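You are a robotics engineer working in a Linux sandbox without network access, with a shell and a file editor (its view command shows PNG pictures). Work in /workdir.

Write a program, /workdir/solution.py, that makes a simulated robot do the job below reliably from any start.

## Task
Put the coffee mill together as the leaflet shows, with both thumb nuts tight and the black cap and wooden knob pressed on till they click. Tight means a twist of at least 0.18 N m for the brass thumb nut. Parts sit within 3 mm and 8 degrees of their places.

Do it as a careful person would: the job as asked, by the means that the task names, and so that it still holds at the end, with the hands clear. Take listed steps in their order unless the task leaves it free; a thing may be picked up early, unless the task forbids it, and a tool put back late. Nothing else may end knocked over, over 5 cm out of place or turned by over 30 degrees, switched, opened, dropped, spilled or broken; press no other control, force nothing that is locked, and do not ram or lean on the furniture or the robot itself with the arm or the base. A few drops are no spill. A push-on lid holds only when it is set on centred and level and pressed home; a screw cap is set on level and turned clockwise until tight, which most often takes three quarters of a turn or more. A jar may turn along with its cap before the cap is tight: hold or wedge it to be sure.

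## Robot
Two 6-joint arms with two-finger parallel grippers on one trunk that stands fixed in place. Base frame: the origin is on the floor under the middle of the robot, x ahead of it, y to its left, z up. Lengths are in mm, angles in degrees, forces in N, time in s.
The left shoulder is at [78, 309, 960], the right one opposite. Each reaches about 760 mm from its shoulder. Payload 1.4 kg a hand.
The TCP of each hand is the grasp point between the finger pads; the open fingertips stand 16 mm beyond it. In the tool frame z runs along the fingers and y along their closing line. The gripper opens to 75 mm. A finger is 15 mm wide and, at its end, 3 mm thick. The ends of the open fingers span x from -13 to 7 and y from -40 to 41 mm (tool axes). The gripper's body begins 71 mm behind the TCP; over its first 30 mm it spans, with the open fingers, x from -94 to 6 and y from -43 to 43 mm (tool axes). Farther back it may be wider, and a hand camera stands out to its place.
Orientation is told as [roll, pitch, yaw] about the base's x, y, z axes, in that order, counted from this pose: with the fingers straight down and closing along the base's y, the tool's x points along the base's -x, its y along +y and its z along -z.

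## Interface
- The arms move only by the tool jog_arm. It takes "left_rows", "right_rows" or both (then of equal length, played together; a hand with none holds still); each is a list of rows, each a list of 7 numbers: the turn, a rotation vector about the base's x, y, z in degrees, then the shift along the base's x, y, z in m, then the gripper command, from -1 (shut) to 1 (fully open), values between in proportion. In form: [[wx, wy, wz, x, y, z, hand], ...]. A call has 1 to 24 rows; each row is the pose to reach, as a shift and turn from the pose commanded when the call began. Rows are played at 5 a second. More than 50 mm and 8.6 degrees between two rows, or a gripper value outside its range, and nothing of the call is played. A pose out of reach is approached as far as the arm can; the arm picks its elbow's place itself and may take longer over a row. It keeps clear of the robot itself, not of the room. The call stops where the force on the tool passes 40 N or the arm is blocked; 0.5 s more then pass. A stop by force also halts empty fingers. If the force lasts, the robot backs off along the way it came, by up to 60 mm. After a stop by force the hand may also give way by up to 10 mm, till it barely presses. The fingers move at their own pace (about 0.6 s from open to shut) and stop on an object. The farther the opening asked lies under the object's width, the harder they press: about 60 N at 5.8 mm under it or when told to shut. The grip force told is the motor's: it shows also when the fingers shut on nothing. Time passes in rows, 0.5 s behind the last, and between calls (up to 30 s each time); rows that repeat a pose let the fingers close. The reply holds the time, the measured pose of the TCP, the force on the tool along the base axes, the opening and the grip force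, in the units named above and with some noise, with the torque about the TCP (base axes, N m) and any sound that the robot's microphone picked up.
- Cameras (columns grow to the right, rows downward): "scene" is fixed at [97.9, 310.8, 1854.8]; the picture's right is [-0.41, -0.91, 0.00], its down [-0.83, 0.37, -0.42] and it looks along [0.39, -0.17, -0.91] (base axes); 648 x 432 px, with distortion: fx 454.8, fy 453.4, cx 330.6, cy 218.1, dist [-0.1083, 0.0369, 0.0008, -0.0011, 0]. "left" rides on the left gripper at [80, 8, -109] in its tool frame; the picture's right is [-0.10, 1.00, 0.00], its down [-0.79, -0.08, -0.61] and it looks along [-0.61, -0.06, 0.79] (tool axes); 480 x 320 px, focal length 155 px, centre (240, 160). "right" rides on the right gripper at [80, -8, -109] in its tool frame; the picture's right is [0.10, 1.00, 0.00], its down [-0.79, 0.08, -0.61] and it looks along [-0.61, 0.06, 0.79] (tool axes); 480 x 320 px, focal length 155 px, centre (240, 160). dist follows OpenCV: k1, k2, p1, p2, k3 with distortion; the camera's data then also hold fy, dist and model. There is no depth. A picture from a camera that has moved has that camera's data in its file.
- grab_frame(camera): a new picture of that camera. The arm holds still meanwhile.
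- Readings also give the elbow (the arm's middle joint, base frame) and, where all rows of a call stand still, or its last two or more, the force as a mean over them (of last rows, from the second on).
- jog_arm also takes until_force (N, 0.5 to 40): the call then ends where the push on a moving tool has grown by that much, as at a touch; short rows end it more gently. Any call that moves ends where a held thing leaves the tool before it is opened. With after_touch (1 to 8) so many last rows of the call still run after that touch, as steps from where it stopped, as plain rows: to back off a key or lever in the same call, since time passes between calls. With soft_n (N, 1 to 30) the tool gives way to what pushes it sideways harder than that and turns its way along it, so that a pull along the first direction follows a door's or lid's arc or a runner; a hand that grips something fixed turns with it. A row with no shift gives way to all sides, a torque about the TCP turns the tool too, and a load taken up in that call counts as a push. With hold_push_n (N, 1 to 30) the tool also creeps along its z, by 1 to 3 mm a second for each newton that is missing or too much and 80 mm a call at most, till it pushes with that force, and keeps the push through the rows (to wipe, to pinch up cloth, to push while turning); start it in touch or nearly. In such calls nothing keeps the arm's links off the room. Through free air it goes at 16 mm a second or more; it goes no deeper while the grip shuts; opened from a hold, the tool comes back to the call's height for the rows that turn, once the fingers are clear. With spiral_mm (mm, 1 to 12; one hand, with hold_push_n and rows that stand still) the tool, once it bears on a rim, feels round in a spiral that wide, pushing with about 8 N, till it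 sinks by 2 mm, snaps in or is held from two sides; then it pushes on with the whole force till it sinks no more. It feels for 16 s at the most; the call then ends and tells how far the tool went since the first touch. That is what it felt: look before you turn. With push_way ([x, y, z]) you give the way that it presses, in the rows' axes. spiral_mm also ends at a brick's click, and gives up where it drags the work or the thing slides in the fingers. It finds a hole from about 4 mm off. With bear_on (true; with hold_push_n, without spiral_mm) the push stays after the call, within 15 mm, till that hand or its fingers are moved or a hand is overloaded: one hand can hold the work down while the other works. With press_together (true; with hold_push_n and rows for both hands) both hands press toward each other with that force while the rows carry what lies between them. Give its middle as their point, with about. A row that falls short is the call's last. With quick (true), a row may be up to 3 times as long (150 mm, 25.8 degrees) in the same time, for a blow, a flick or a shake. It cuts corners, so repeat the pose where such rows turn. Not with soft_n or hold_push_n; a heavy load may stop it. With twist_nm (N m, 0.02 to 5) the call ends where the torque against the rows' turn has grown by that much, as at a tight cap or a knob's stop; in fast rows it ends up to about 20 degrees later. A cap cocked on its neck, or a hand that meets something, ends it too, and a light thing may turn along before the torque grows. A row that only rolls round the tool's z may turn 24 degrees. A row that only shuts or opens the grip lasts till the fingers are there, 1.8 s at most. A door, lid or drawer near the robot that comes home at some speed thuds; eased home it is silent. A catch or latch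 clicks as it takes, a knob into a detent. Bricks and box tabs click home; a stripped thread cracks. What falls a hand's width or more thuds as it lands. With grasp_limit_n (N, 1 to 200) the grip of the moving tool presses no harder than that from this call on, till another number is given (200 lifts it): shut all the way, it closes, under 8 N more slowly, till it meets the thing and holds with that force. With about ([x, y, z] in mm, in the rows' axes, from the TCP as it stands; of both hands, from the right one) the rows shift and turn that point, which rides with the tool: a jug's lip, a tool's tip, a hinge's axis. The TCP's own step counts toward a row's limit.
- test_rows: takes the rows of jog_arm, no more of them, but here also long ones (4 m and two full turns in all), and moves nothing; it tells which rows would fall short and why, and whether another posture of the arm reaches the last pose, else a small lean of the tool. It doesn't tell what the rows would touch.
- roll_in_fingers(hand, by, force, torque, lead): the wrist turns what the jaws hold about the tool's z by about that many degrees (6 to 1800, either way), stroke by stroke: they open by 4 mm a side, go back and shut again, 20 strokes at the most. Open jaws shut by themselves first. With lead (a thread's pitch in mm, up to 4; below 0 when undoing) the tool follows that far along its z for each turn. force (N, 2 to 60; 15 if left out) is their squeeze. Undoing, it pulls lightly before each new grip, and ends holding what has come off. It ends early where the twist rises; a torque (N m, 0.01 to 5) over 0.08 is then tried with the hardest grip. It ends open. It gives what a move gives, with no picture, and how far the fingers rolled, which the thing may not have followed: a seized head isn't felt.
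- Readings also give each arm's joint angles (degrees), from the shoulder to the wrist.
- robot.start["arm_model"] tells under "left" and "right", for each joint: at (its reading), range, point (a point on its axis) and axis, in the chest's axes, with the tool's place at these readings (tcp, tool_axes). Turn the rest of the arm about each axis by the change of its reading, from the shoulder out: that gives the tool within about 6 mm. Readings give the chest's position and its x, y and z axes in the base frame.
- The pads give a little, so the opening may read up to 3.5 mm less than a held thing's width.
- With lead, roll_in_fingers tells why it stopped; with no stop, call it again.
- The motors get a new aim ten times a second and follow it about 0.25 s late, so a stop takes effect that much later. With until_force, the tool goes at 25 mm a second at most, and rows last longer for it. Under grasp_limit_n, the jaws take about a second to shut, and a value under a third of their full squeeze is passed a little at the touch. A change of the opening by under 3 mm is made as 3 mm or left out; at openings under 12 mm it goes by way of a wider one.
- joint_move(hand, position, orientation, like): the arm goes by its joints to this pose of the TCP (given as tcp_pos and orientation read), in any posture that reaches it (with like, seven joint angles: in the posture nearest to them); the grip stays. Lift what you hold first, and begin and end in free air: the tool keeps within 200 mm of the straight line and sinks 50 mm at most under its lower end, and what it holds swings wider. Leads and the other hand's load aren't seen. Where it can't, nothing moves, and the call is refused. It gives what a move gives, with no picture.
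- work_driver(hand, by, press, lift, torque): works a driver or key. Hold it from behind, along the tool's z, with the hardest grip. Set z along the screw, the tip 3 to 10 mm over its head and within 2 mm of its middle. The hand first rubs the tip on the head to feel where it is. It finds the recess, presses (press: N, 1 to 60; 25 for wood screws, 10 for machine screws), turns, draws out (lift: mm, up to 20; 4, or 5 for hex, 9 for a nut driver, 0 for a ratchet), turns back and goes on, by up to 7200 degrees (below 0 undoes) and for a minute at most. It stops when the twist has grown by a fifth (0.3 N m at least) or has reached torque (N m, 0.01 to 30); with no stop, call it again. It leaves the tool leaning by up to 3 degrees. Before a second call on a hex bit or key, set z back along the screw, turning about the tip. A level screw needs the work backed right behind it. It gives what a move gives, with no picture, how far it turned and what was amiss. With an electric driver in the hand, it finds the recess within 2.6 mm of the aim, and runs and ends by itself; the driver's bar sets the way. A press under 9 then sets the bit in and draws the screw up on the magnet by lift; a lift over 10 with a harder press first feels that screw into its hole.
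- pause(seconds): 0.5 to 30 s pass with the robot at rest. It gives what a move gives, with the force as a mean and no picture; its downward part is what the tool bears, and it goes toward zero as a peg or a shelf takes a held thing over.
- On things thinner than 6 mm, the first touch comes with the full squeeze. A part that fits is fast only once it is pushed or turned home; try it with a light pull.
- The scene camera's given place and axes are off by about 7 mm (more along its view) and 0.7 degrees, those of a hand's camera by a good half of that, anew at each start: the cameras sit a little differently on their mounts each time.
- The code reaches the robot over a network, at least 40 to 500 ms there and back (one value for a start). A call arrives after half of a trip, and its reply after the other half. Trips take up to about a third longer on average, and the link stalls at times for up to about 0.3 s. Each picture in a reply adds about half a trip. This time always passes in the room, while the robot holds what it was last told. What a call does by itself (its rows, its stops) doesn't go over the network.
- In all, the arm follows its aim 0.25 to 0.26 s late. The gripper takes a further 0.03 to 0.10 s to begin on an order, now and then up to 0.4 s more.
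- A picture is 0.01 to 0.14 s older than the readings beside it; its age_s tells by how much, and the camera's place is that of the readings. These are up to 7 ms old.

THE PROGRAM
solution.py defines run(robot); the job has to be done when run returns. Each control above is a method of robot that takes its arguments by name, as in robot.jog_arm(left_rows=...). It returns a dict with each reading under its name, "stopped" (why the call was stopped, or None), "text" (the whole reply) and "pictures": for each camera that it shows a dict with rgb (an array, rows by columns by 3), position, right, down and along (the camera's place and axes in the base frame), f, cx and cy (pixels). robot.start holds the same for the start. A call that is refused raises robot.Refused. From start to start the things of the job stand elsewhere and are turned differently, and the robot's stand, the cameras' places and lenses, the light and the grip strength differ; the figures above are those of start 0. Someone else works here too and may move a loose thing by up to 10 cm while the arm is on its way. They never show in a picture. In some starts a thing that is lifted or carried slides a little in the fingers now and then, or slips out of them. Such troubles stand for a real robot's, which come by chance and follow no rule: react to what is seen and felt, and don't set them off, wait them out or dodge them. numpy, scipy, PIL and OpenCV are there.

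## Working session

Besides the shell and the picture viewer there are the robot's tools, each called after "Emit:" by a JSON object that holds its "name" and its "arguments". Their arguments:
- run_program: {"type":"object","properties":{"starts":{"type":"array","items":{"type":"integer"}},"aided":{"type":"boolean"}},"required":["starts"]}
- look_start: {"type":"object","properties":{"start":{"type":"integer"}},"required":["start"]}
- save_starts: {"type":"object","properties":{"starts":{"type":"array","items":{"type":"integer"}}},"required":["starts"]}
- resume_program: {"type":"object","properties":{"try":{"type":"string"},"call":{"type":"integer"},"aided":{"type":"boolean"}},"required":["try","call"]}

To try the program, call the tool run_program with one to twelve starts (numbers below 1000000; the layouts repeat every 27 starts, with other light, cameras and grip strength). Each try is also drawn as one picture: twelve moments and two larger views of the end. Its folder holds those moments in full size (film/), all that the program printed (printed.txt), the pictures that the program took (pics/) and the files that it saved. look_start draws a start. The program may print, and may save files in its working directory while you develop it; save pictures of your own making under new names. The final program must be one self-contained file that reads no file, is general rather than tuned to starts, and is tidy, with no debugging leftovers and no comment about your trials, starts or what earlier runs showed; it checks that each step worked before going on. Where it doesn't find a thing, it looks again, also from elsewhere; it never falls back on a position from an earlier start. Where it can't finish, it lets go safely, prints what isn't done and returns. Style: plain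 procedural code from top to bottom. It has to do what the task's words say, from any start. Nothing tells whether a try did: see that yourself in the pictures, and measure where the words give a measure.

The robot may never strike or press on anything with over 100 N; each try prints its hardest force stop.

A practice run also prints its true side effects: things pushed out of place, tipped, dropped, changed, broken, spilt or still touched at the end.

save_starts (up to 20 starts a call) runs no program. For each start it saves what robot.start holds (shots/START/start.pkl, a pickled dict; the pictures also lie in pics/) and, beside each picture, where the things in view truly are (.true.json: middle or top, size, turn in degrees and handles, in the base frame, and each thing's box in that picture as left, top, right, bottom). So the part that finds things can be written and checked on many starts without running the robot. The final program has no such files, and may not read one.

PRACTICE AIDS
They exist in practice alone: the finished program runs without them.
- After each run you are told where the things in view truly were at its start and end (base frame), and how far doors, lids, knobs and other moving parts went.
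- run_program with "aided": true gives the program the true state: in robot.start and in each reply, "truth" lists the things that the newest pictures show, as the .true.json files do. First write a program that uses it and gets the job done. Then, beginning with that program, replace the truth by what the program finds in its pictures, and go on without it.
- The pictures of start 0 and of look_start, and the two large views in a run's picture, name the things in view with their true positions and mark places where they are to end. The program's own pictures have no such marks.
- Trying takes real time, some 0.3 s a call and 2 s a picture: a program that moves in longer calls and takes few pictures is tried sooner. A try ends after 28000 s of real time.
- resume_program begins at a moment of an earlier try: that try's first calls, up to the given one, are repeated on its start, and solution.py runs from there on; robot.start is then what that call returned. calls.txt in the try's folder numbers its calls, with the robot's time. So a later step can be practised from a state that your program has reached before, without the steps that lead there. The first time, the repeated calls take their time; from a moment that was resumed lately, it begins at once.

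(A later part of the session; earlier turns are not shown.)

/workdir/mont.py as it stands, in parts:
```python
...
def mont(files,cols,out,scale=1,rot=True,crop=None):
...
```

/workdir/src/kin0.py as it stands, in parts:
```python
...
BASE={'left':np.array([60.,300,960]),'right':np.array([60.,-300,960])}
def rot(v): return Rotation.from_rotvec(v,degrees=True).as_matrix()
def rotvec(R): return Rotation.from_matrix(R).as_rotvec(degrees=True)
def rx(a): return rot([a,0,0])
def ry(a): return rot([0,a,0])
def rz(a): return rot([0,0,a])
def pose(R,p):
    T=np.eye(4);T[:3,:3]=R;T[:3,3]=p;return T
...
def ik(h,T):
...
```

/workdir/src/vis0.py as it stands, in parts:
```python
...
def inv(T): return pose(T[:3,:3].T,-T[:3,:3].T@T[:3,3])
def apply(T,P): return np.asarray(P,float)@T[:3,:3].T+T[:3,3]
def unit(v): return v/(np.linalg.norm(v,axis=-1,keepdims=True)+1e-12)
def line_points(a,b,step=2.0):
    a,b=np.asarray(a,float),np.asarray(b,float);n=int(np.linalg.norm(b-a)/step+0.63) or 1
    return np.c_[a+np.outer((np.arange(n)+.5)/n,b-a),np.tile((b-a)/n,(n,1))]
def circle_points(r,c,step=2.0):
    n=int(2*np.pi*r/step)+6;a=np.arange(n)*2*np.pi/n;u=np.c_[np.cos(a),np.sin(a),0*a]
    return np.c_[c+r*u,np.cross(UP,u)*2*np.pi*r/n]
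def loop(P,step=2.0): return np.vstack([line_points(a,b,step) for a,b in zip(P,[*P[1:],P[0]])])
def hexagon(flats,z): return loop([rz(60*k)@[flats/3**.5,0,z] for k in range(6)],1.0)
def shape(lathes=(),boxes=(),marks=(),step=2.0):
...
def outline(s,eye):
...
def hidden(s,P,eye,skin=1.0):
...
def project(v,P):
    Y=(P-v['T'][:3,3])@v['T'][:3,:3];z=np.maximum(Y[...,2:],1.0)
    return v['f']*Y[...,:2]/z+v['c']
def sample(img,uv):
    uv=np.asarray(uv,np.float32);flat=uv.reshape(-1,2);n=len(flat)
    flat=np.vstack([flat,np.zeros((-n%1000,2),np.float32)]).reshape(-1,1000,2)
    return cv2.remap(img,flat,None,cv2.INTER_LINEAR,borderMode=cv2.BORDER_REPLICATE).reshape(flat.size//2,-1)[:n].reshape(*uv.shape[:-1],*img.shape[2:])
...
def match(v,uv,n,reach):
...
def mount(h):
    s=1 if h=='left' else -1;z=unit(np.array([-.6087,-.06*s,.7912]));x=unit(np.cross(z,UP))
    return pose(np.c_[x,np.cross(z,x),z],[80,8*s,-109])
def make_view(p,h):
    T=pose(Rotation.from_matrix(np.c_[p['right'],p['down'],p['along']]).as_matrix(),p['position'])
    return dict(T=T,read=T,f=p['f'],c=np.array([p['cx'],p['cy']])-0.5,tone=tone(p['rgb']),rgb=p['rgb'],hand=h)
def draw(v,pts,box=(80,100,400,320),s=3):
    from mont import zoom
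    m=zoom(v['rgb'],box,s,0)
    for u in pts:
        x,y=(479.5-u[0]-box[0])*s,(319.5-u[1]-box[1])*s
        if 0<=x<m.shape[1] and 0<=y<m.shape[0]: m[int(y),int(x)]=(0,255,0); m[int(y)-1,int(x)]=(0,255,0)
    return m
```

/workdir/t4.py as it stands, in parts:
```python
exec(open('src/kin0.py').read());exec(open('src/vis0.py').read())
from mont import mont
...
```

View /workdir/v/a.png

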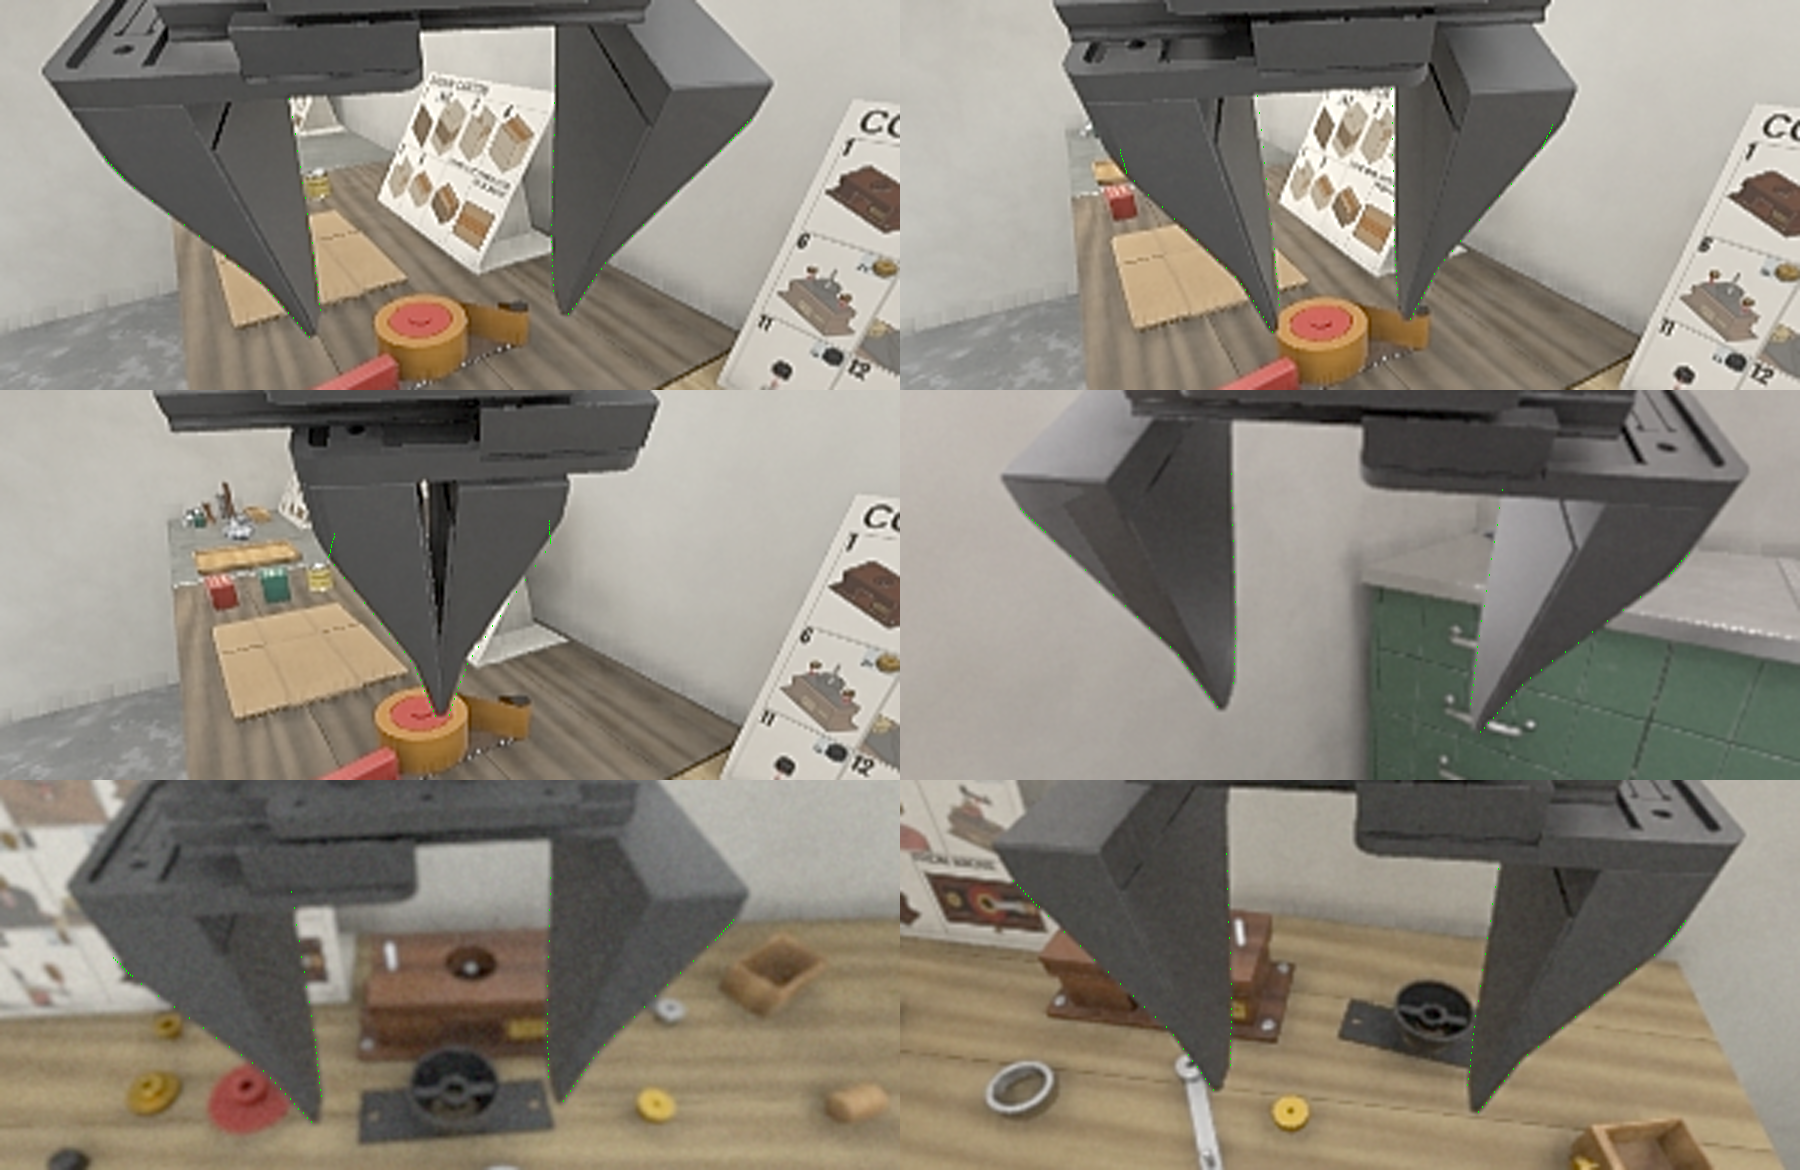

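```bash
cd /workdir && cat >> src/vis0.py <<'E'
def finger_mask(v,w,M):
    m=np.zeros(v['rgb'].shape[:2],np.uint8);vv=dict(v,T=M)
    F=np.array([[7.5,0,16],[7.5,2,16],[-2,0,15.5],[-16,0,.5],[-60,0,-65],[7.5,7.5,-13],[7.5,0,-65],[8,23,-50],[8,26,-65]])
    for s in(1,-1):
        for G in (F[:7],F[3:]):
            cv2.fillConvexPoly(m,cv2.convexHull(project(vv,(G+[0,w/2,0])*[1,s,1]).round().astype(np.int32)),1)
    m[208:]=1;m[:2]=1;m[:,:2]=1;m[:,-2:]=1
    return cv2.dilate(m,np.ones((5,5),np.uint8)).astype(np.float32)
E
cat > dims.py <<'E'
D0=dict(
body=dict(bx=56,by=115,bz=8,tx=49,ty=94,t0=53,t1=76,px=44,py=90,pw=30,sy=75,sz=102,pin=73,l0=37,l1=84,lz0=21,lz1=41,hr=26,hz=59,hi=20,sr=3.9,nx=44,ny=103),
ring=dict(r=25,h=17.5,ri=20.5,rj=17.5,zj=9),
bush=dict(r0=9,z=12,r=13.5,h=18,ri=6.5),
cap=dict(r=13,z=16,r1=11,h=20),
dial=dict(r=23.3,z=8,r1=11,h=18,f=10.5),
nut=dict(r0=9,z=4.5,r=14.6,h=18,ri=3.4),
knob=dict(r=14,z0=2,r0=12.5,z1=36,r1=10.5,h=40,ri=4.3),
lid=dict(r0=35,z0=4,r=40,z1=7,z2=10,r1=14,h=23,ri=7),
spindle=dict(r0=16,z0=3,r1=10,z1=20,r=6,z2=80,rh=5.3,z3=118,rp=4,h=132),
hopper=dict(x=88,y=30,t=4,r0=22,z0=8,r=40,z1=36,h=46,ri=36.5,rh=13,rb=9.5,zh=38,w=4,hx=75,hr=4.7,rl=19),
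crank=dict(r=13,h=14,w=8,t=5,l=103,px=95,pr=4,ph=30,f=10.5),
drawer=dict(b=-53,f=27,w=27,h=40,t=3,pf=34,pw=28,ph=42,kz=21,sr=4,k0=45,k1=53,kr=9))
def build(n,d):
    g=type('o',(),d);O=(0,0)
    if n=='body': return shape([(O,[(g.hr,g.t1),(g.hr,g.t1-0.1)])]+[((0,s*g.sy),[(g.sr,g.t1),(g.sr,g.sz),(0,g.sz)]) for s in(1,-1)],[(-g.bx,g.bx,-g.by,g.by,0,g.bz),(-g.tx,g.tx,-g.ty,g.ty,g.t0,g.t1),(-g.px,g.px,g.pw,g.py,g.bz,g.t0),(-g.px,g.px,-g.py,-g.pw,g.bz,g.t0)],[loop([(-g.px-.3,-y,z) for y,z in[(g.l0,g.lz0),(g.l1,g.lz0),(g.l1,g.lz1),(g.l0,g.lz1)]])]+[circle_points(5.3,[a*g.nx,b*g.ny,g.bz+1.5]) for a in(1,-1) for b in(1,-1)])
    if n=='ring': return shape([(O,[(g.r,0),(g.r,g.h),(g.ri,g.h),(g.rj,g.zj),(g.rj,0)])])
    if n=='bush': return shape([(O,[(0,0),(g.r0,0),(g.r0,g.z),(g.r,g.z),(g.r,g.h),(0,g.h)])],[],[circle_points(g.ri,[0,0,g.h])])
    if n=='nut': return build('bush',d)
    if n=='cap': return shape([(O,[(0,0),(g.r,0),(g.r,g.z),(g.r1,g.h),(0,g.h)])])
    if n=='dial': return shape([(O,[(0,0),(g.r,0),(g.r,g.z),(g.r1,g.z),(g.r1,g.h),(0,g.h)])],[],[hexagon(g.f,g.h)])
    if n=='knob': return shape([(O,[(0,0),(g.r0,0),(g.r,g.z0),(g.r,g.z1),(g.r1,g.h),(0,g.h)])],[],[circle_points(g.ri,[0,0,0])])
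    if n=='lid': return shape([(O,[(0,0),(g.r0,0),(g.r0,g.z0),(g.r,g.z0),(g.r,g.z1),(g.r1,g.z2),(g.r1,g.h),(0,g.h)])],[],[circle_points(g.ri,[0,0,g.h])])
    if n=='spindle': return shape([(O,[(0,0),(g.r0,0),(g.r0,g.z0),(g.r1,g.z1),(g.r,g.z1),(g.r,g.z2),(g.rh,g.z2),(g.rh,g.z3),(g.rp,g.z3),(g.rp,g.h),(0,g.h)])])
    if n=='hopper': return shape([(O,[(g.r0,g.t),(g.r0,g.z0),(g.r,g.z1),(g.r,g.h),(g.ri,g.h)])],[(-g.x,g.x,-g.y,g.y,0,g.t)],[circle_points(r,[0,0,g.zh]) for r in(g.rh,g.rb)]+[circle_points(g.hr,[s*g.hx,0,g.t]) for s in(1,-1)]+[line_points([a*14,b*g.w,g.zh],[a*34,b*g.w,g.zh]) for a in(1,-1) for b in(1,-1)])
    if n=='crank': return shape([(O,[(0,0),(g.r,0),(g.r,g.h),(0,g.h)]),((g.px,0),[(g.pr,g.t),(g.pr,g.ph-1),(0,g.ph)])],[(10,g.l,-g.w,g.w,0,g.t)],[hexagon(g.f,g.h)])
    if n=='drawer': return shape([((0,g.kz),[(g.sr,g.pf),(g.sr,g.k0),(g.kr,g.k0),(g.kr,g.k1),(0,g.k1)])],[(-g.w,g.w,0,g.h,g.b,g.f),(-g.pw,g.pw,0,g.ph,g.f+.5,g.pf)],[loop([(x*(g.w-g.t),g.h,z) for x,z in[(1,g.b+g.t),(1,g.f-g.t),(-1,g.f-g.t),(-1,g.b+g.t)]])])
NAMES={'grounds drawer':'drawer','ring burr':'ring','burr spindle':'spindle','bean hopper':'hopper','brass bush':'bush','hopper lid':'lid','grind dial':'dial','mill crank':'crank','brass thumb nut':'nut','black spindle cap':'cap','wooden crank knob':'knob'}
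def true_pose(t):
    n=NAMES[t['name']];R=rz(t['yaw']);c=np.array([*t['centre'][:2],t['foot_top_z'][0]])
    if n=='crank': c=c-R@[45,0,0]
    if n=='drawer': R=R@rx(90)
    if n=='knob': R=R@ry(-90);c=c+[0,0,14]-R@[0,0,20]
    return pose(R,c)
E
cat > ba.py <<'E'
exec(open('src/kin0.py').read());exec(open('src/vis0.py').read());exec(open('dims.py').read())
from mont import mont
import sys,os
L=[l for r in sys.argv[1:] for l in pickle.load(open(f'runs/{r}/log.pkl','rb')) if l['tag'] not in('','fingers')]
D={n:{k:float(x) for k,x in d.items()} for n,d in D0.items()}
objs={('body',):dict(n='body',T0=pose(rz(-2.2),[582.3,102,740]),sig=[.01,.01,10,10,10,.01])};V=[]
ME={'left':[0.81,-1.21,-0.39,0.6,-0.12,0.57],'right':[-2.69,-1.46,0.64,-0.26,0.28,-0.74]}
for l in L:
    h=l['cam'];v=make_view(l['pic'],h);M=mount(h);e=np.array(ME[h]);v['M']=pose(rot(e[3:])@M[:3,:3],M[:3,3]+e[:3])
    v['mask']=finger_mask(v,75,v['M']);v['o']=[('body',)];v['l']=l
    for t in l['truth']:
        if t['name'] in NAMES:
            k=(t['name'],*t['centre'],t['yaw']);n=NAMES[t['name']]
            if t['tilt'] in(0,90):
                objs.setdefault(k,dict(n=n,T0=true_pose(t),sig=[.01,.01,.3,.3,.3,.01]));v['o'].append(k)
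    V.append(v)
for o in objs.values(): o['T']=o['T0']
SH={n:build(n,d) for n,d in D.items()}
def visible(v):
    out=[]
    for k in v['o']:
        o=objs[k];eye=apply(inv(o['T']),v['T'][:3,3]);E=outline(SH[o['n']],eye);P=apply(o['T'],E[:,:3]);u=project(v,P)
        i=np.where((sample(v['mask'],u)==0)&((P-v['T'][:3,3])@v['T'][:3,2]>20))[0] 
        for k2 in v['o']:
            if len(i): I=inv(objs[k2]['T']);i=i[~hidden(SH[objs[k2]['n']],apply(I,P[i]),apply(I,v['T'][:3,3]))]
        if len(i)>5:
            t=(project(v,P[i]+.1*E[i,3:]@o['T'][:3,:3].T)-u[i])*10
            out.append((k,i,eye,P[i],u[i],unit(t)[:,::-1]*[1,-1],np.minimum(np.linalg.norm(t,axis=1)/3,1)))
    return out
def grad(v,P,n):
    R=v['T'][:3,:3];Y=(P-v['T'][:3,3])@R
    return (np.c_[n,-(n*Y[:,:2]).sum(1)/Y[:,2]]*v['f']/Y[:,2:])@R.T
def moved(T,x): return pose(rot(x[:3])@T[:3,:3],T[:3,3]+x[3:])
def diff(T,T0): return np.r_[rotvec(T[:3,:3]@T0[:3,:3].T),T[:3,3]-T0[:3,3]]
def camfit(v,T,reaches):
    v['T']=T;o=visible(v);P=np.vstack([a[3] for a in o]);n=np.vstack([a[5] for a in o]);w0=np.hstack([a[6] for a in o]);st=max(1,len(P)//500);P,n,w0=P[::st],n[::st],w0[::st]*st
    for reach in reaches:
        off,w=match(v,project(v,P),n,reach);w=w*w0/(1+(off/(reach/4))**2);G=grad(v,P,n);J=-np.c_[np.cross(P-v['T'][:3,3],G)*np.pi/180,G]
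        W=np.diag([1/4]*3+[1/36]*3)*(reach/2)**2
        v['T']=moved(v['T'],np.linalg.solve(J.T@(J*w[:,None])+W,J.T@(w*off)-W@diff(v['T'],T)))
    return w.sum()/w0.sum(),v['T']
rng=np.random.default_rng(0);cache=pickle.load(open('v/cache.pkl','rb')) if os.path.exists('v/cache.pkl') else {}
for j,v in enumerate(V):
    key=tuple(v['read'][:3,3])
    if key not in cache:
        tcp=(v['read']@inv(mount(v['hand'])));best=(0,None)
        for it in range(40):
            T=moved(tcp,rng.normal(size=6)*[2.5,2.5,2.5,4,4,4])@v['M'] if it<25 else moved(best[1]@inv(v['M']),rng.normal(size=6)*[1,1,1,2,2,2])@v['M']
            r=camfit(v,T,(12,10,8,6,4,3,2,2))
            if r[0]>best[0]: best=r
        cache[key]=best[1]
    v['T']=cache[key]
ks=list(objs);pn=[(n,k) for n in D for k in D[n]]
for reach in (4,4,3,3,3,2,2,2,2,2):
    SH={n:build(n,d) for n,d in D.items()};SP={(n,k):build(n,{**D[n],k:D[n][k]+1e-4}) for n,k in pn}
    N=6*len(V)+6*len(ks)+len(pn);H=np.zeros((N,N));b=np.zeros(N);o0=6*len(V);p0=o0+6*len(ks)
    pw=np.r_[[.01]*o0,np.hstack([1/np.array(objs[k]['sig'])**2 for k in ks]),[.3]*len(pn)]
    H+=np.diag(pw);b-=pw*np.r_[np.zeros(o0),np.hstack([diff(objs[k]['T'],objs[k]['T0']) for k in ks]),[D[n][k]-D0[n][k] for n,k in pn]]
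    for j,v in enumerate(V):
        s0=s1=0
        for k,i,eye,P,u,n,w0 in visible(v):
            o=objs[k];off,w=match(v,u,n,reach);w=w*w0/(1+(off/(reach/4))**2);s0+=w0.sum();s1+=w.sum();w=w/(reach/3)**2;G=grad(v,P,n)
            E=outline(SH[o['n']],eye);Jp=[]
            for q in D[o['n']]:
                E2=outline(SP[o['n'],q],eye);Jp.append((((E2-E)[i,:3]@o['T'][:3,:3].T)*G).sum(1)*1e4 if len(E2)==len(E) else 0*w)
            J=np.c_[-np.cross(P-v['T'][:3,3],G)*np.pi/180,-G,np.cross(P-o['T'][:3,3],G)*np.pi/180,G,np.array(Jp).T]
            ix=np.r_[6*j+np.arange(6),o0+6*ks.index(k)+np.arange(6),[p0+pn.index((o['n'],q)) for q in D[o['n']]]]
            H[np.ix_(ix,ix)]+=J.T@(J*w[:,None]);b[ix]+=J.T@(w*off)
        v['score']=s1/s0
    x=np.linalg.solve(H,b)
    for j,v in enumerate(V): v['T']=moved(v['T'],x[6*j:6*j+6]);cache[tuple(v['read'][:3,3])]=v['T']
    for j,k in enumerate(ks): objs[k]['T']=moved(objs[k]['T'],x[o0+6*j:o0+6*j+6])
    for j,(n,k) in enumerate(pn): D[n][k]+=x[p0+j]
C=np.linalg.inv(H)
for n in D: print(n,' '.join(f'{k}={x:.1f}' for k,x in D[n].items()))
print(diff(objs['body',]['T'],np.eye(4)),np.array([v['score'] for v in V]))
pickle.dump(cache,open('v/cache.pkl','wb'))
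pickle.dump([dict(T=v['T'],read=v['read'],M=v['M'],hand=v['hand'],score=v['score'],r=v['l']['r'],cmd=v['l']['cmd'],C=C[6*j:6*j+6,6*j:6*j+6]) for j,v in enumerate(V)],open('v/cams.pkl','wb'))
ims=[draw(v,np.vstack([a[4] for a in visible(v)]),(110,150,370,320),2.4) for v in V];pickle.dump(ims,open('v/ims.pkl','wb'))
mont([ims[i-15] for i in (16,21,27,37,41,47,49,52,60,67,70,74)],3,'v/a.png',1,False)
E
time python3 ba.py 006_start0
```

```text
body bx=55.8 by=114.9 bz=8.0 tx=48.8 ty=93.8 t0=53.2 t1=76.7 px=44.5 py=89.6 pw=29.2 sy=74.0 sz=102.5 pin=73.0 l0=37.0 l1=83.4 lz0=21.2 lz1=42.0 hr=25.4 hz=59.0 hi=20.0 sr=2.7 nx=43.1 ny=103.4
ring r=25.0 h=16.9 ri=20.7 rj=18.3 zj=9.0
bush r0=8.7 z=12.2 r=13.3 h=17.2 ri=6.1
cap r=12.6 z=14.9 r1=11.0 h=17.6
dial r=23.6 z=8.0 r1=11.8 h=16.9 f=7.2
nut r0=8.7 z=5.5 r=14.6 h=17.1 ri=2.5
knob r=13.9 z0=0.7 r0=12.7 z1=35.4 r1=11.7 h=38.9 ri=3.7
lid r0=34.9 z0=4.0 r=39.7 z1=7.3 z2=8.3 r1=14.7 h=21.7 ri=7.1
spindle r0=16.5 z0=1.5 r1=8.7 z1=21.1 r=5.4 z2=79.1 rh=4.0 z3=117.7 rp=3.3 h=129.8
hopper x=87.9 y=27.9 t=3.8 r0=22.4 z0=3.7 r=39.7 z1=35.3 h=45.2 ri=36.5 rh=13.6 rb=9.1 zh=36.4 w=4.1 hx=74.1 hr=3.6 rl=19.0
crank r=12.4 h=15.8 w=7.9 t=4.9 l=104.0 px=95.1 pr=3.8 ph=28.8 f=9.0
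drawer b=-52.2 f=26.5 w=27.4 h=39.5 t=3.4 pf=33.8 pw=27.5 ph=41.1 kz=21.6 sr=3.1 k0=44.8 k1=52.0 kr=8.1
[ -0.02  -0.    -2.06 581.42 101.75 740.01] [0.58 0.61 0.49 0.58 0.63 0.59 0.53 0.51 0.62 0.6  0.55 0.63 0.2  0.51 0.61 0.65 0.59 0.54 0.28 0.62 0.63 0.59 0.52 0.22 0.56 0.64 0.58 0.61 0.54 0.61 0.59 0.1  0.5  0.49 0.48 0.45 0.49 0.58 0.5
 0.49 0.49 0.53 0.51 0.58 0.48 0.45 0.46 0.51 0.52 0.44 0.48 0.48 0.47 0.48 0.46 0.42 0.48 0.52 0.55 0.47]
real	1m59.082s
user	2m5.080s
sys	0m0.293s
```

View /workdir/v/a.png

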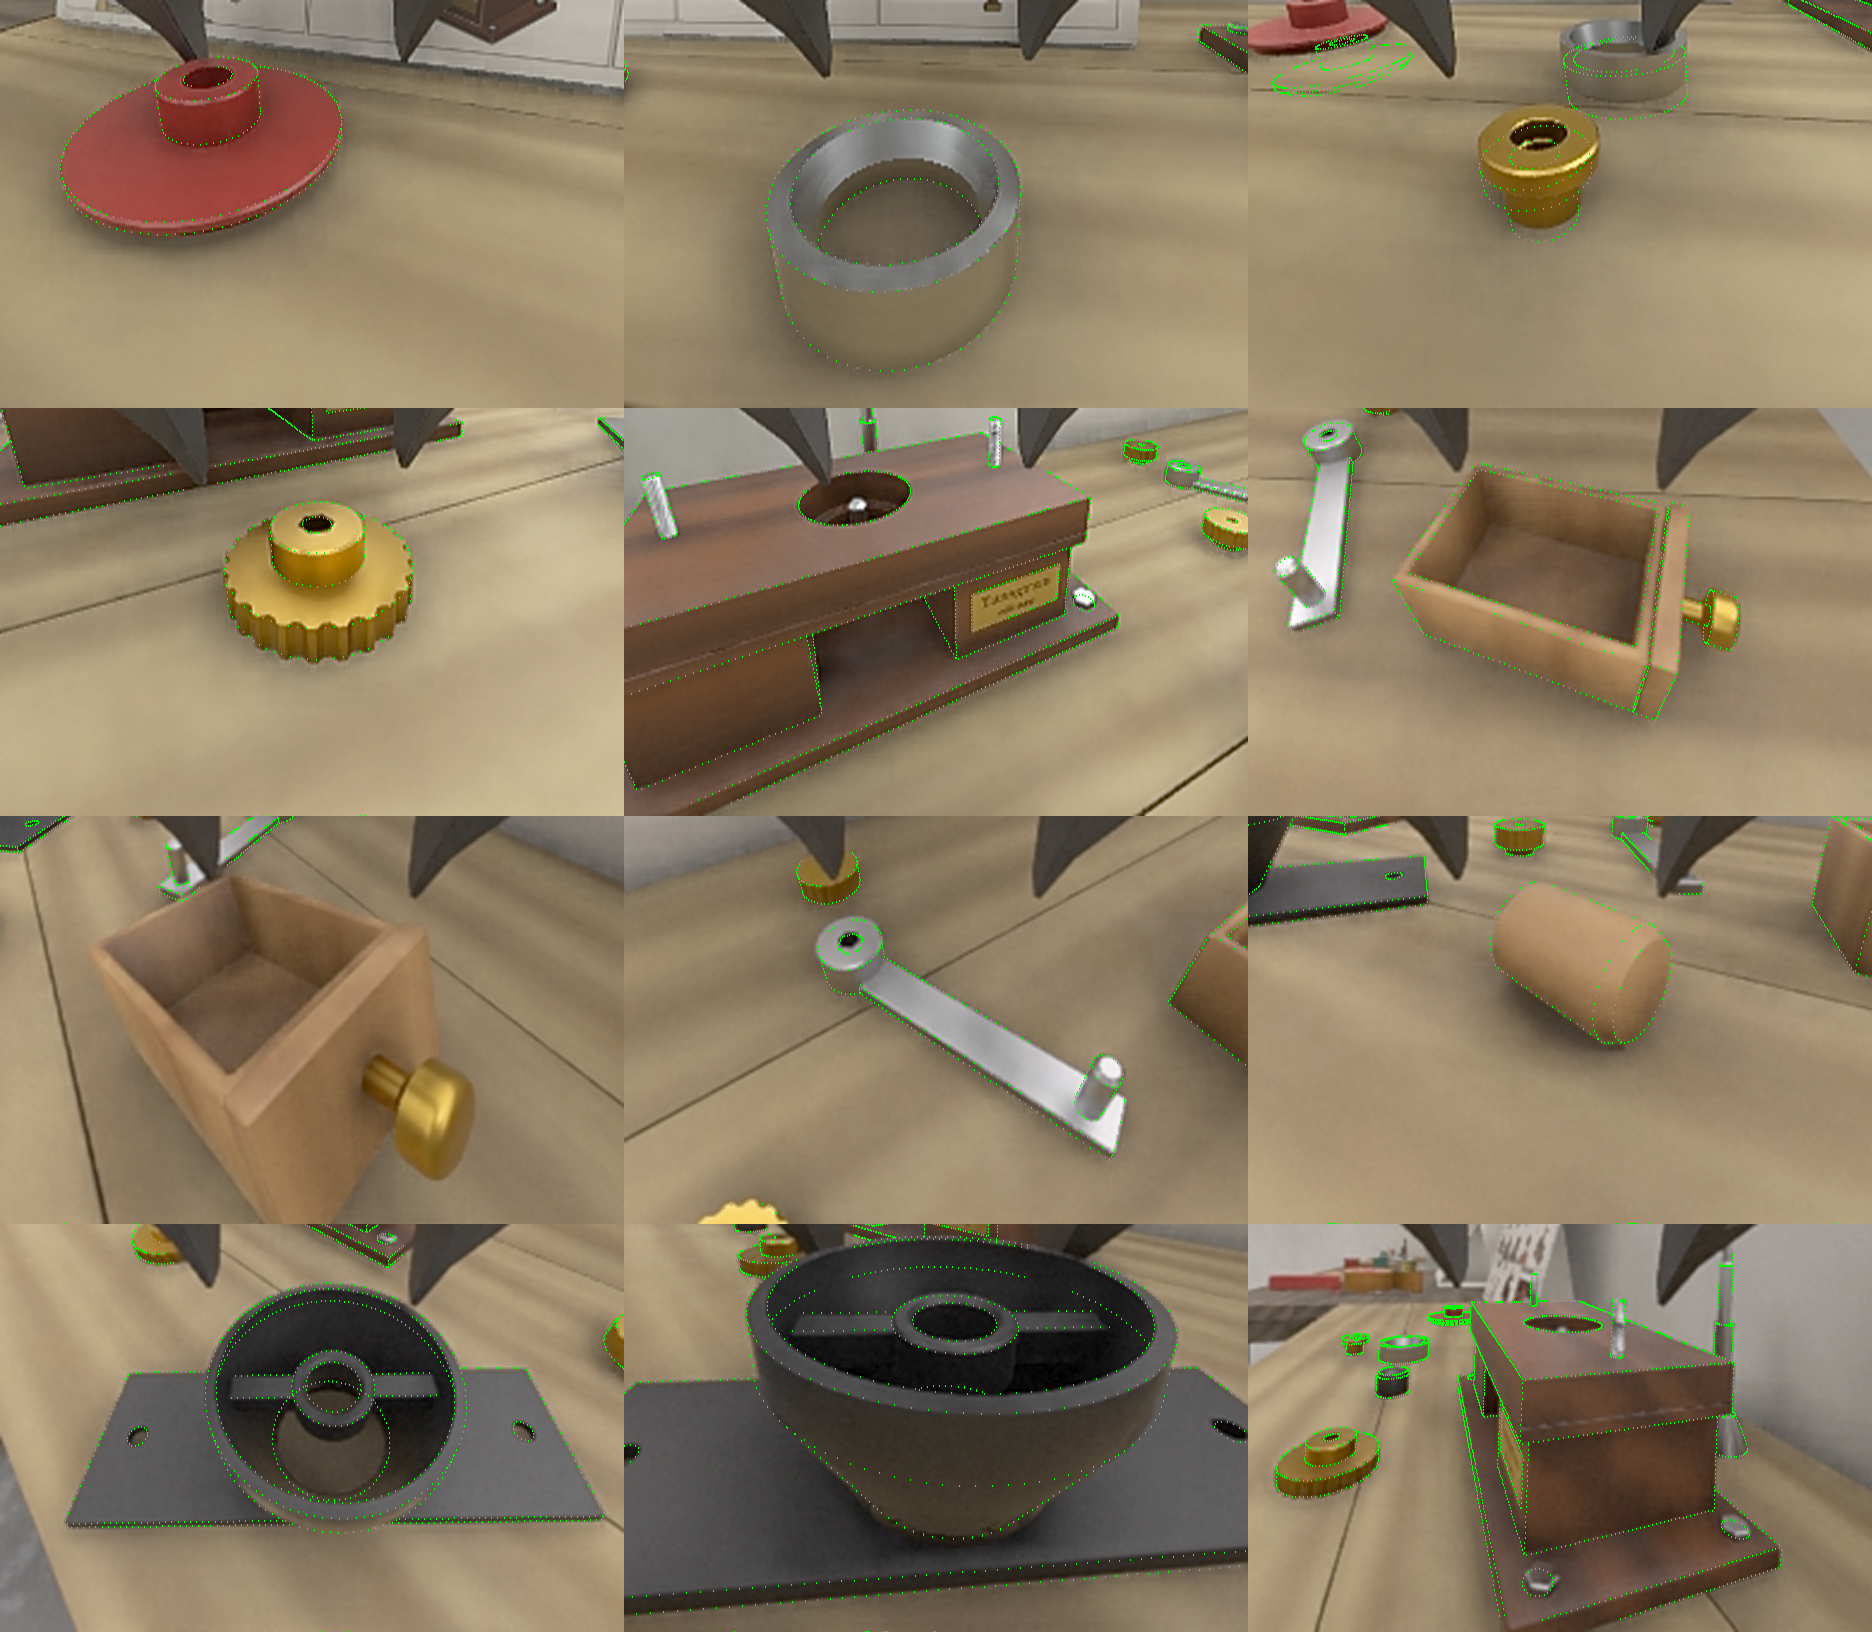

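```bash
cd /workdir && cat > t5.py <<'E'
exec(open('src/kin0.py').read());exec(open('src/vis0.py').read())
from scipy.optimize import least_squares
def diff(T,T0): return np.r_[rotvec(T[:3,:3]@T0[:3,:3].T),T[:3,3]-T0[:3,3]]
V=[v for v in pickle.load(open('v/cams.pkl','rb')) if v['score']>.4]
np.set_printoptions(precision=1)
for h in BASE:
    for v in [v for v in V if v['hand']==h]:
        M=mount(h);M[:3,3]=[81.83,7.87,-108.92] if h=='left' else [79.53,-7.0,-108.82]
        A=v['read']@inv(M);B=v['T']@inv(v['M']);q=ik(h,A);q2=ik(h,B)
        print(q.round(),diff(B,A),q2-q if q2 is not None else None,ik(h,v['cmd'][h])-q)
E
python3 t5.py | sed 's/  */ /g'
```

```text
[ 20. 66. 44. 56. -13. -45.] [-1.2 5.2 5. -8.3 -6.9 -7.7] [-0.6 5.4 -9.3 8. 1.7 5.5] [-0.1 1.2 -1.1 0.2 -0.9 -1. ]
[21. 55. 77. 10. -1. -1.] [ -2.8 2.6 1. 2.5 -13.2 -12.2] [-1.1 3. -4.5 4.8 -0.2 2.7] [ 0.5 -0.1 1.3 -2. 1.2 1.3]
[ 21. 48. 98. -14. 0. -0.] [ -3.5 3.5 -4.8 2.6 -14.3 -15.7] [-0.2 2.9 -4.6 6.3 -4.8 -1.7] [ 0.4 -1. 0.5 -0.6 0.4 0.7]
[ 5. 57. 63. 45. 0. 1.] [-0. 4.1 4.7 -0.4 -2.5 -5.5] [-0.3 5.4 -9.3 8. 1.4 4.8] [-0.3 1.1 -0.6 0.5 -0.2 0.2]
[ 3. 53. 75. 41. -13. -45.] [ 0.6 5. 4.8 -4.4 -0.6 -6.3] [-0.3 4.1 -6.5 6.3 1.7 5. ] [-0.4 -1.8 0.6 -0.6 -0.6 -0.8]
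[ 7. 53. 72. 42. 14. 46.] [-0.3 3.1 4.3 2.1 -2.6 -6. ] [-0.4 4.8 -8. 7.5 1. 4.8] [ 0.2 1.2 -1.2 1. 0.6 0.8]
[ 5. 44. 99. -2. 1. 2.] [ -2.1 4. 4.6 1.4 -1.4 -11.2] [-0.2 3.5 -5.9 6.8 1.5 4.9] [-0.4 0.4 0.6 -1.1 -0.7 -0.8]
[ 5. 40. 115. -23. 1. 1.] [ -2.9 4.1 4.2 2.3 -1.1 -14.4] [-0.2 3. -5.1 6.6 1.4 4.9] [-0.3 -1.4 0.3 -0.7 -0.2 -0.2]
[ 6. 55. 64. 66. 0. 1.] [ 1.9 3.9 4.1 2.6 -3.5 -0.2] [-0.7 5.5 -9.3 7.6 1.7 5. ] [ 0.3 1.5 -0.8 0.4 -0.4 0.1]
[ 6. 40. 99. 29. 0. 1.] [ 0.2 4.4 4.5 -0.2 -3.5 -4.8] [-0.6 3.9 -5.9 6.4 1.5 4.9] [ 0.2 -1.4 0.3 -0.4 -0.2 0.1]
[ 4. 35. 108. 26. -13. -44.] [ 0.9 5.2 4.9 -4.4 0.5 -3.5] [-0.4 3.1 -4.7 5.7 2.1 5.1] [-0.3 -1.3 0.2 -0.1 -0.8 -0.8]
[ 8. 35. 105. 27. 13. 46.] [-0.3 3.2 4.3 2.8 -2.6 -4.5] [-0.5 3.6 -5.5 6.3 1.1 4.9] [ 0.2 0.8 -1.1 0.7 0.8 0.6]
[ 6. 27. 140. -36. 2. 2.] [ -3. 3.8 4.3 3. -0.7 -13.1] [-0.2 2.7 -4.4 6. 1.5 5. ] [-0.4 -1.1 0.3 -0.5 -0.4 -0.8]
[-9. 45. 81. 35. 5. 0.] [ 1.1 3.5 5.1 0.6 7.7 -5. ] [ 0.7 4. -6.5 6.5 1.9 4.1] [-3. 3. 0. 2.1 -4.6 0.7]
[-10. 41. 88. 22. -4. -46.] [ 0.7 3.5 5.4 0.7 11.1 -8.4] [ 0.8 3.5 -5.3 5.2 2.2 4.1] [ -4.1 1.2 3.2 11.2 -10.2 0.3]
[-10. 43. 88. 38. 13. 45.] [ 1.1 3.2 4.6 1.7 4. -4.2] [ 0.3 3.9 -6.2 6.6 1.3 4.2] [-0.1 1.9 -0.7 -2.6 1.1 1.7]
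[ -9. 37. 111. -4. 6. 7.] [ -0.6 4. 5.4 0.5 8.2 -10. ] [ 0.9 3. -4.8 6.2 1.4 4.4] [-3.7 0.7 0.6 -5. -5.3 -5.9]
[-23. 44. 76. 35. 9. -1.] [ 1.6 2.6 5.2 2.1 13.8 -4.6] [ 1.2 3.1 -5.1 5.6 2. 3.6] [-4. 5.8 1.3 3.1 -8.5 2.1]
[-26. 41. 85. 35. 1. -46.] [ 2.5 2.9 5.3 -0.7 15.5 -5.2] [ 1.1 2.8 -4.1 5.2 2.3 3.6] [ -2.6 3.7 3.1 -0.4 -15.1 -0.1]
[-25. 46. 84. 37. 12. 45.] [ 1.8 2.9 4.2 1.5 5.7 -5.7] [ 0.6 3.6 -5.6 6.1 1.1 3.5] [ 0.7 0.8 -0.6 -0.7 2.1 1.6]
[-26. 39. 109. -7. 1. 2.] [ 0.4 4.2 4.6 1.7 8.5 -11.9] [ 1. 2.7 -4. 5.4 1. 3.8] [-0.3 0.6 0.1 -0.8 -0.7 -0.8]
[-22. 50. 56. 47. -12. -24.] [ 1.5 4.8 4.5 -2.7 4.2 -10.3] [ 0.2 4.9 -7.8 7. 1.5 4.2] [ 0.4 1.6 -1.2 0.8 -0.6 -0.6]
[-27. 52. 50. 50. 13. 25.] [ 0.8 3.1 4.5 2.2 8. -9.7] [ 0.8 5.4 -8.8 7.4 1. 3.7] [-0.2 1.6 -1. 0.7 0.7 0.7]
[-25. 38. 85. 20. 1. 1.] [ 0.5 4.3 4.3 -0.7 4.7 -13.9] [ 0.4 3.5 -4.5 5.3 1.1 3.9] [ 0.3 -1.6 0.1 -0.3 -0.7 -0.6]
[-35. 36. 98. 2. 31. 27.] [ -0.3 2.4 3.4 5.1 8.6 -14.3] [ 1.2 2.9 -3.2 3.8 0.3 3.2] [-0.2 -1.4 0.5 -0.8 0.9 0.8]
[-12. 30. 106. -1. -32. -27.] [ -0.1 6.9 3.7 -0.5 1.7 -15. ] [ 0.1 3.3 -4.2 5.4 1.3 4.4] [ 0.1 -1.3 0.2 -0.1 -0.9 -0.9]
[-25. 55. 56. 34. -0. 0.] [ 0.6 4.2 4.3 -0.4 4.9 -11.8] [ 0.4 5. -8.2 7.4 1.1 3.9] [ 0.1 1.5 -0.8 0.5 0.6 0.6]
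[-21. 55. 48. 33. 0. 0.] [ -0.4 4.6 4. -1.1 3.9 -15.4] [ 0.3 5.4 -8.8 7.6 0.9 4.1] [-0.1 0.1 1.1 -1.2 0.3 0.5]
[-3. 55. 64. 47. 0. -0.] [ 2.2 0.2 -0.7 -0. 0.3 -0.8] [-0.7 0.4 -0.6 0.5 2.2 -0.5] [ 0.1 1.3 -1.3 -0.3 -0.6 -0.5]
[ -5. 52. 69. 42. -14. -47.] [ 2.4 -0.3 -0.4 0.3 0.4 -0.6] [-0.8 0. 0.1 -0.1 2.4 -0.3] [-0.5 0.2 1. 2. -0.6 -0.5]
[-2. 50. 75. 41. 14. 45.] [ 1.8 0.1 -1.1 -0.6 -2.8 0.6] [-1. -0.1 0.1 -0. 1.8 -0.5] [ 0.3 -0.5 1. 0. -0. 0.7]
[-3. 44. 99. -1. 0. -0.] [ 2.1 0.5 0.3 -1. 0.3 -1. ] [-0.8 0.2 -0.5 0.9 2.4 -0.4] [-0.3 -1.7 0.6 -0.4 -0.7 -0.7]
[ -3. 38. 116. -21. -0. -0.] [ 1.9 0.1 0.6 -1. 0.9 0. ] [-0.7 -0.1 0.1 0.3 2.2 -0.5] [-0.2 -1.7 0.5 -0.6 -0.8 -0.7]
[ 9. 67. 42. 57. -13. -47.] [ 2.4 0.9 -0.8 -0.5 -2.2 -1.8] [-1. 0.7 -1.1 1. 2.5 -0.3] [ 0. 2.3 -2.9 1.8 -0.8 -0.5]
[12. 66. 49. 54. 13. 45.] [ 1.4 0.9 -1.2 -1.2 -3.5 -2.2] [-0.8 0.3 -0.1 0.3 1.4 -0.6] [ 0.3 -1.5 -0.1 -0.3 1. 0.7]
[11. 54. 81. 7. -0. -0.] [ 1.8 0.9 0.2 -2.3 -0.4 -2.1] [-0.6 0.1 0.2 0.2 2.1 -0.4] [-0.4 -1.9 0.7 -0.5 -0.6 -0.5]
[ 11. 47. 100. -15. -0. -0.] [ 1.5 0.8 0.6 -2.7 -0.5 -1.3] [-0.7 -0.2 0.4 0.2 2. -0.4] [-0.3 -1.7 0.7 -0.7 -0.6 -0.4]
[15. 55. 63. 67. 0. -1.] [ 1.6 0.2 -1.7 1.2 -1.6 -1.7] [-1. 0.1 0.2 -0.5 1.7 -0.5] [ 0.3 1.2 -0.8 0.4 -0.2 -0.4]
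[15. 39. 97. 31. 0. -1.] [ 1.8 0.7 -1. -0.8 -1.9 -1. ] [-1. 0.1 0.1 0. 1.9 -0.3] [ 0.3 -1.4 0.8 -0.7 -0.4 -0.4]
[ 13. 37. 102. 29. -13. -46.] [ 2.1 0.8 -0.6 -1. -0. -0.5] [-0.9 0.1 -0.1 0.4 2.2 -0.1] [-0.3 -1.4 0.5 -0.4 -0.6 -0.4]
[ 17. 35. 106. 27. 13. 45.] [ 1.3 0.7 -1.1 -1.7 -2.4 -0.1] [-0.9 -0.2 0.4 -0.1 1.4 -0.5] [ 0.3 -1.3 0.6 -0.5 0.6 0.4]
[ 16. 31. 125. -14. -0. -0.] [ 1.8 0.7 0.5 -2. 0.1 -0.5] [-0.9 -0.1 0.3 -0. 2.4 -0.1] [-0.3 -1.2 0.3 -0.6 -0.5 -0.6]
[ 16. 27. 139. -34. -0. -0.] [ 1.6 0.7 0.8 -1.8 0.1 0.2] [-1. -0.3 0.2 0.3 2.5 -0.1] [-0.2 -1.2 0.4 -0.5 -0.6 -0.5]
[20. 72. 34. 59. 0. -0.] [ 1.6 1. -1. -0.4 -3.5 -1.9] [-0.9 -0. 0.5 -0.1 1.8 -0.5] [ 0.2 2.2 -2.9 2. -0.3 -0.5]
[ 18. 68. 46. 55. -14. -47.] [ 1.9 1.2 -0.8 -1.8 -0.9 -3.2] [-0.7 0.4 -0.1 0.3 2.1 -0.4] [-0.3 -2.1 1.1 -0.7 -0.7 -0.5]
[21. 64. 55. 50. 13. 45.] [ 1.3 1. -1.2 -1.4 -3.8 -2.6] [-0.9 -0.1 0.8 -0.4 1.5 -0.7] [ 0.2 -1.7 0.2 -0.1 0.7 0.5]
[21. 53. 84. 5. 0. -0.] [ 1.5 1.1 0.3 -2.5 -1. -2.2] [-0.6 0. 0.3 0.1 1.9 -0.3] [-0.4 -1.1 0.4 -0.4 -0.7 -0.4]
[ 21. 46. 103. -17. -0. -0.] [ 1.3 1. 0.7 -2.8 -1.1 -2. ] [-0.7 -0.1 0.4 0.2 2.1 -0.3] [-0.3 -1.8 0.5 -0.8 -0.8 -0.4]
[36. 48. 76. 40. 0. -1.] [ 1. 1.4 -0.7 -1.9 -1.3 -2.1] [-0.6 0.2 0.2 0.2 1.5 -0.6] [-0.3 1.7 -1.5 1.2 -0.2 -0.4]
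[ 34. 48. 80. 39. -14. -46.] [ 1.5 1.4 -0.6 -2.2 -1.6 -2.6] [-0.8 0. 0.6 -0.1 2. -0.3] [-0.2 -1.1 0.9 0.4 -0.2 -0.7]
[37. 46. 85. 37. 13. 45.] [ 1. 1.1 -1.2 -1.9 -3.8 -2.8] [-0.8 -0.3 1.3 -0.9 1.4 -0.7] [ 0.2 -1.6 0.5 -0. 0.6 0.6]
[ 36. 39. 107. -4. -0. -0.] [ 1.1 1.3 0.4 -3. -1.6 -2.3] [-0.6 -0.1 0.7 -0.3 2. -0.1] [-0.3 -1.4 0.5 -0.8 -0.6 -0.5]
[ 36. 33. 122. -24. -0. -0.] [ 1. 1.1 0.7 -3.4 -1.7 -2. ] [-0.6 -0.1 0.7 -0.3 2. -0.2] [-0.2 -1.5 0.7 -0.9 -0.4 -0.3]
[36. 54. 54. 33. -0. -0.] [ 1. 1.4 0.2 -1.6 -3.3 -3. ] [-0.7 -0.4 1.2 -0.3 1.8 -0.3] [-0. 1.6 -1.2 0.7 -0.3 -0.3]
[ 45. 50. 74. 11. -30. -26.] [ 0.8 1.5 0.4 -0.5 -3.5 -6.5] [-0.8 -0.1 0.9 -0.2 2. -0.4] [-0. -1.6 0.4 -0.5 -0.8 -0.3]
[26. 44. 83. 8. 30. 26.] [ 0.9 1.5 0.3 -3.4 -3.4 -1.3] [-0.6 -0.2 0.6 0.4 1.6 -0.4] [-0.1 -1.5 0.6 -0.6 0.9 0.6]
```

```bash
cd /workdir && cat > t6.py <<'E'
exec(open('src/kin0.py').read());exec(open('src/vis0.py').read())
L=pickle.load(open('runs/006_start0/log.pkl','rb'));prev={}
for i,l in enumerate(L):
    if i<15: continue
    h=l['cam'];r=l['r'];ch=[]
    for t in l['truth']:
        if 'nut' not in t['name']:
            if prev.get(t['name'],t['centre'])!=t['centre']: ch.append((t['name'],t['centre']))
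            prev[t['name']]=t['centre']
    if 27<i<37 or ch: print(i,r['t'],l['cmd'][h][:3,3],r[h+'_tcp_pos'],r[h+'_wrist_force'],r[h+'_wrist_torque'],ch)
print(L[34]['r'].keys())
E
python3 t6.py; ls runs/006_start0/film
```

```text
16 41.2 [593.27 507.97 774.99] [595.8, 500.5, 777.4] [0.9, -0.1, 2.2] [0.1, -0.32, -0.21] [('hopper lid', [564.0, 507.0, 752.0]), ('leaflet', [692.0, 459.0, 888.0])]
17 43.5 [579.91 502.55 787.96] [580.0, 497.6, 780.1] [3.4, 1.2, -0.7] [-0.02, 0.09, -0.02] [('hopper lid', [552.0, 506.0, 752.0]), ('leaflet', [692.0, 460.0, 888.0])]
18 47.6 [558.61 340.32 783.84] [560.1, 343.7, 790.5] [-6.7, -1.0, 0.7] [-0.02, -0.04, 0.04] [('leaflet', [691.0, 458.0, 888.0])]
20 55.4 [549.66 368.26 782.57] [550.3, 364.9, 787.1] [-2.5, -0.8, 1.1] [-0.03, 0.02, -0.07] [('ring burr', [511.0, 343.0, 749.0])]
27 79.4 [481.46 344.06 771.99] [486.4, 352.8, 773.7] [2.6, 1.9, 0.9] [-0.09, 0.05, 0.04] [('ring burr', [505.0, 327.0, 749.0])]
28 81.7 [467.15 342.29 784.96] [464.4, 344.9, 777.7] [1.8, -0.7, -2.2] [-0.03, 0.07, 0.05] [('ring burr', [483.0, 317.0, 749.0])]
29 86.0 [508.78 202.52 784.84] [532.5, 237.2, 809.2] [-3.0, 6.9, 6.0] [-0.4, 0.02, 0.07] []
30 89.2 [486.19 183.61 783.57] [566.4, 231.6, 820.9] [12.6, 8.5, 4.9] [-0.19, 0.21, 0.36] []
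31 93.7 [508.29 231.85 783.57] [497.3, 231.8, 793.6] [-5.4, 1.4, 4.2] [-0.1, -0.21, -0.14] []
32 97.3 [523.35 199.62 772.99] [518.2, 242.1, 771.9] [1.1, 11.0, 7.4] [-1.69, 0.92, 0.56] []
33 99.6 [509.21 202.43 785.96] [505.4, 205.3, 774.6] [3.5, -0.4, -2.7] [0.03, 0.03, 0.05] []
34 103.7 [479.19  90.09 783.84] [534.8, 130.5, 841.1] [-0.1, 10.0, 13.1] [-0.32, 0.06, -0.02] []
35 107.0 [452.62  77.37 782.57] [505.3, 124.1, 828.6] [2.1, 5.6, 14.2] [0.52, -0.52, 0.44] []
36 111.6 [485.99 118.62 782.57] [476.9, 110.7, 785.3] [-5.8, 0.0, 1.9] [0.02, -0.24, -0.21] []
48 159.1 [ 549.3  -354.54  794.57] [564.3, -349.7, 802.0] [7.2, 0.3, 3.4] [-0.08, 0.1, 0.02] [('grounds drawer', [519.0, -335.0, 761.0])]
49 163.5 [ 540.63 -302.19  794.57] [544.8, -304.3, 794.8] [3.8, -0.4, 2.2] [0.07, 0.04, 0.01] [('grounds drawer', [505.0, -336.0, 775.0])]
50 167.0 [ 572.29 -327.39  783.99] [569.0, -323.1, 771.7] [5.2, 0.0, -2.8] [-0.01, 0.03, 0.06] [('grounds drawer', [502.0, -336.0, 761.0])]
51 169.3 [ 557.9  -326.39  796.96] [554.6, -323.0, 784.4] [3.2, -0.4, -1.5] [0.0, 0.04, 0.06] [('grounds drawer', [498.0, -335.0, 761.0])]
53 178.4 [ 576.82 -175.79  788.57] [571.6, -182.7, 774.5] [6.6, 0.6, -1.4] [-0.05, -0.02, -0.08] [('mill crank', [567.0, -206.0, 755.0])]
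68 230.4 [454.62 -50.06 796.57] [456.4, -46.6, 791.5] [3.6, 2.4, 0.3] [0.03, 0.03, 0.05] [('bean hopper', [418.0, -49.0, 763.0])]
69 234.9 [415.04 -14.73 796.57] [415.2, -18.8, 786.1] [4.2, 2.6, -1.4] [-0.08, 0.01, -0.05] [('bean hopper', [410.0, -53.0, 763.0])]
71 240.7 [443.67 -22.74 798.96] [440.2, -21.6, 788.6] [3.2, 2.8, -2.2] [-0.02, 0.06, 0.07] [('bean hopper', [406.0, -55.0, 763.0])]
dict_keys(['stopped', 't', 'left_tcp_pos', 'left_orientation', 'left_wrist_force', 'left_mean force', 'left_wrist_torque', 'left_gripper_width', 'left_gripper_force', 'left_joint angles', 'left_elbow', 'right_tcp_pos', 'right_orientation', 'right_wrist_force', 'right_mean force', 'right_wrist_torque', 'right_gripper_width', 'right_gripper_force', 'right_joint angles', 'right_elbow', "left joints allow a turn about the tool's z of", 'chest position', 'chest axes'])
00_0s.png
01_16s.png
02_38s.png
03_51s.png
04_71s.png
05_94s.png
06_115s.png
07_138s.png
08_169s.png
09_189s.png
10_221s.png
11_260s.png
```

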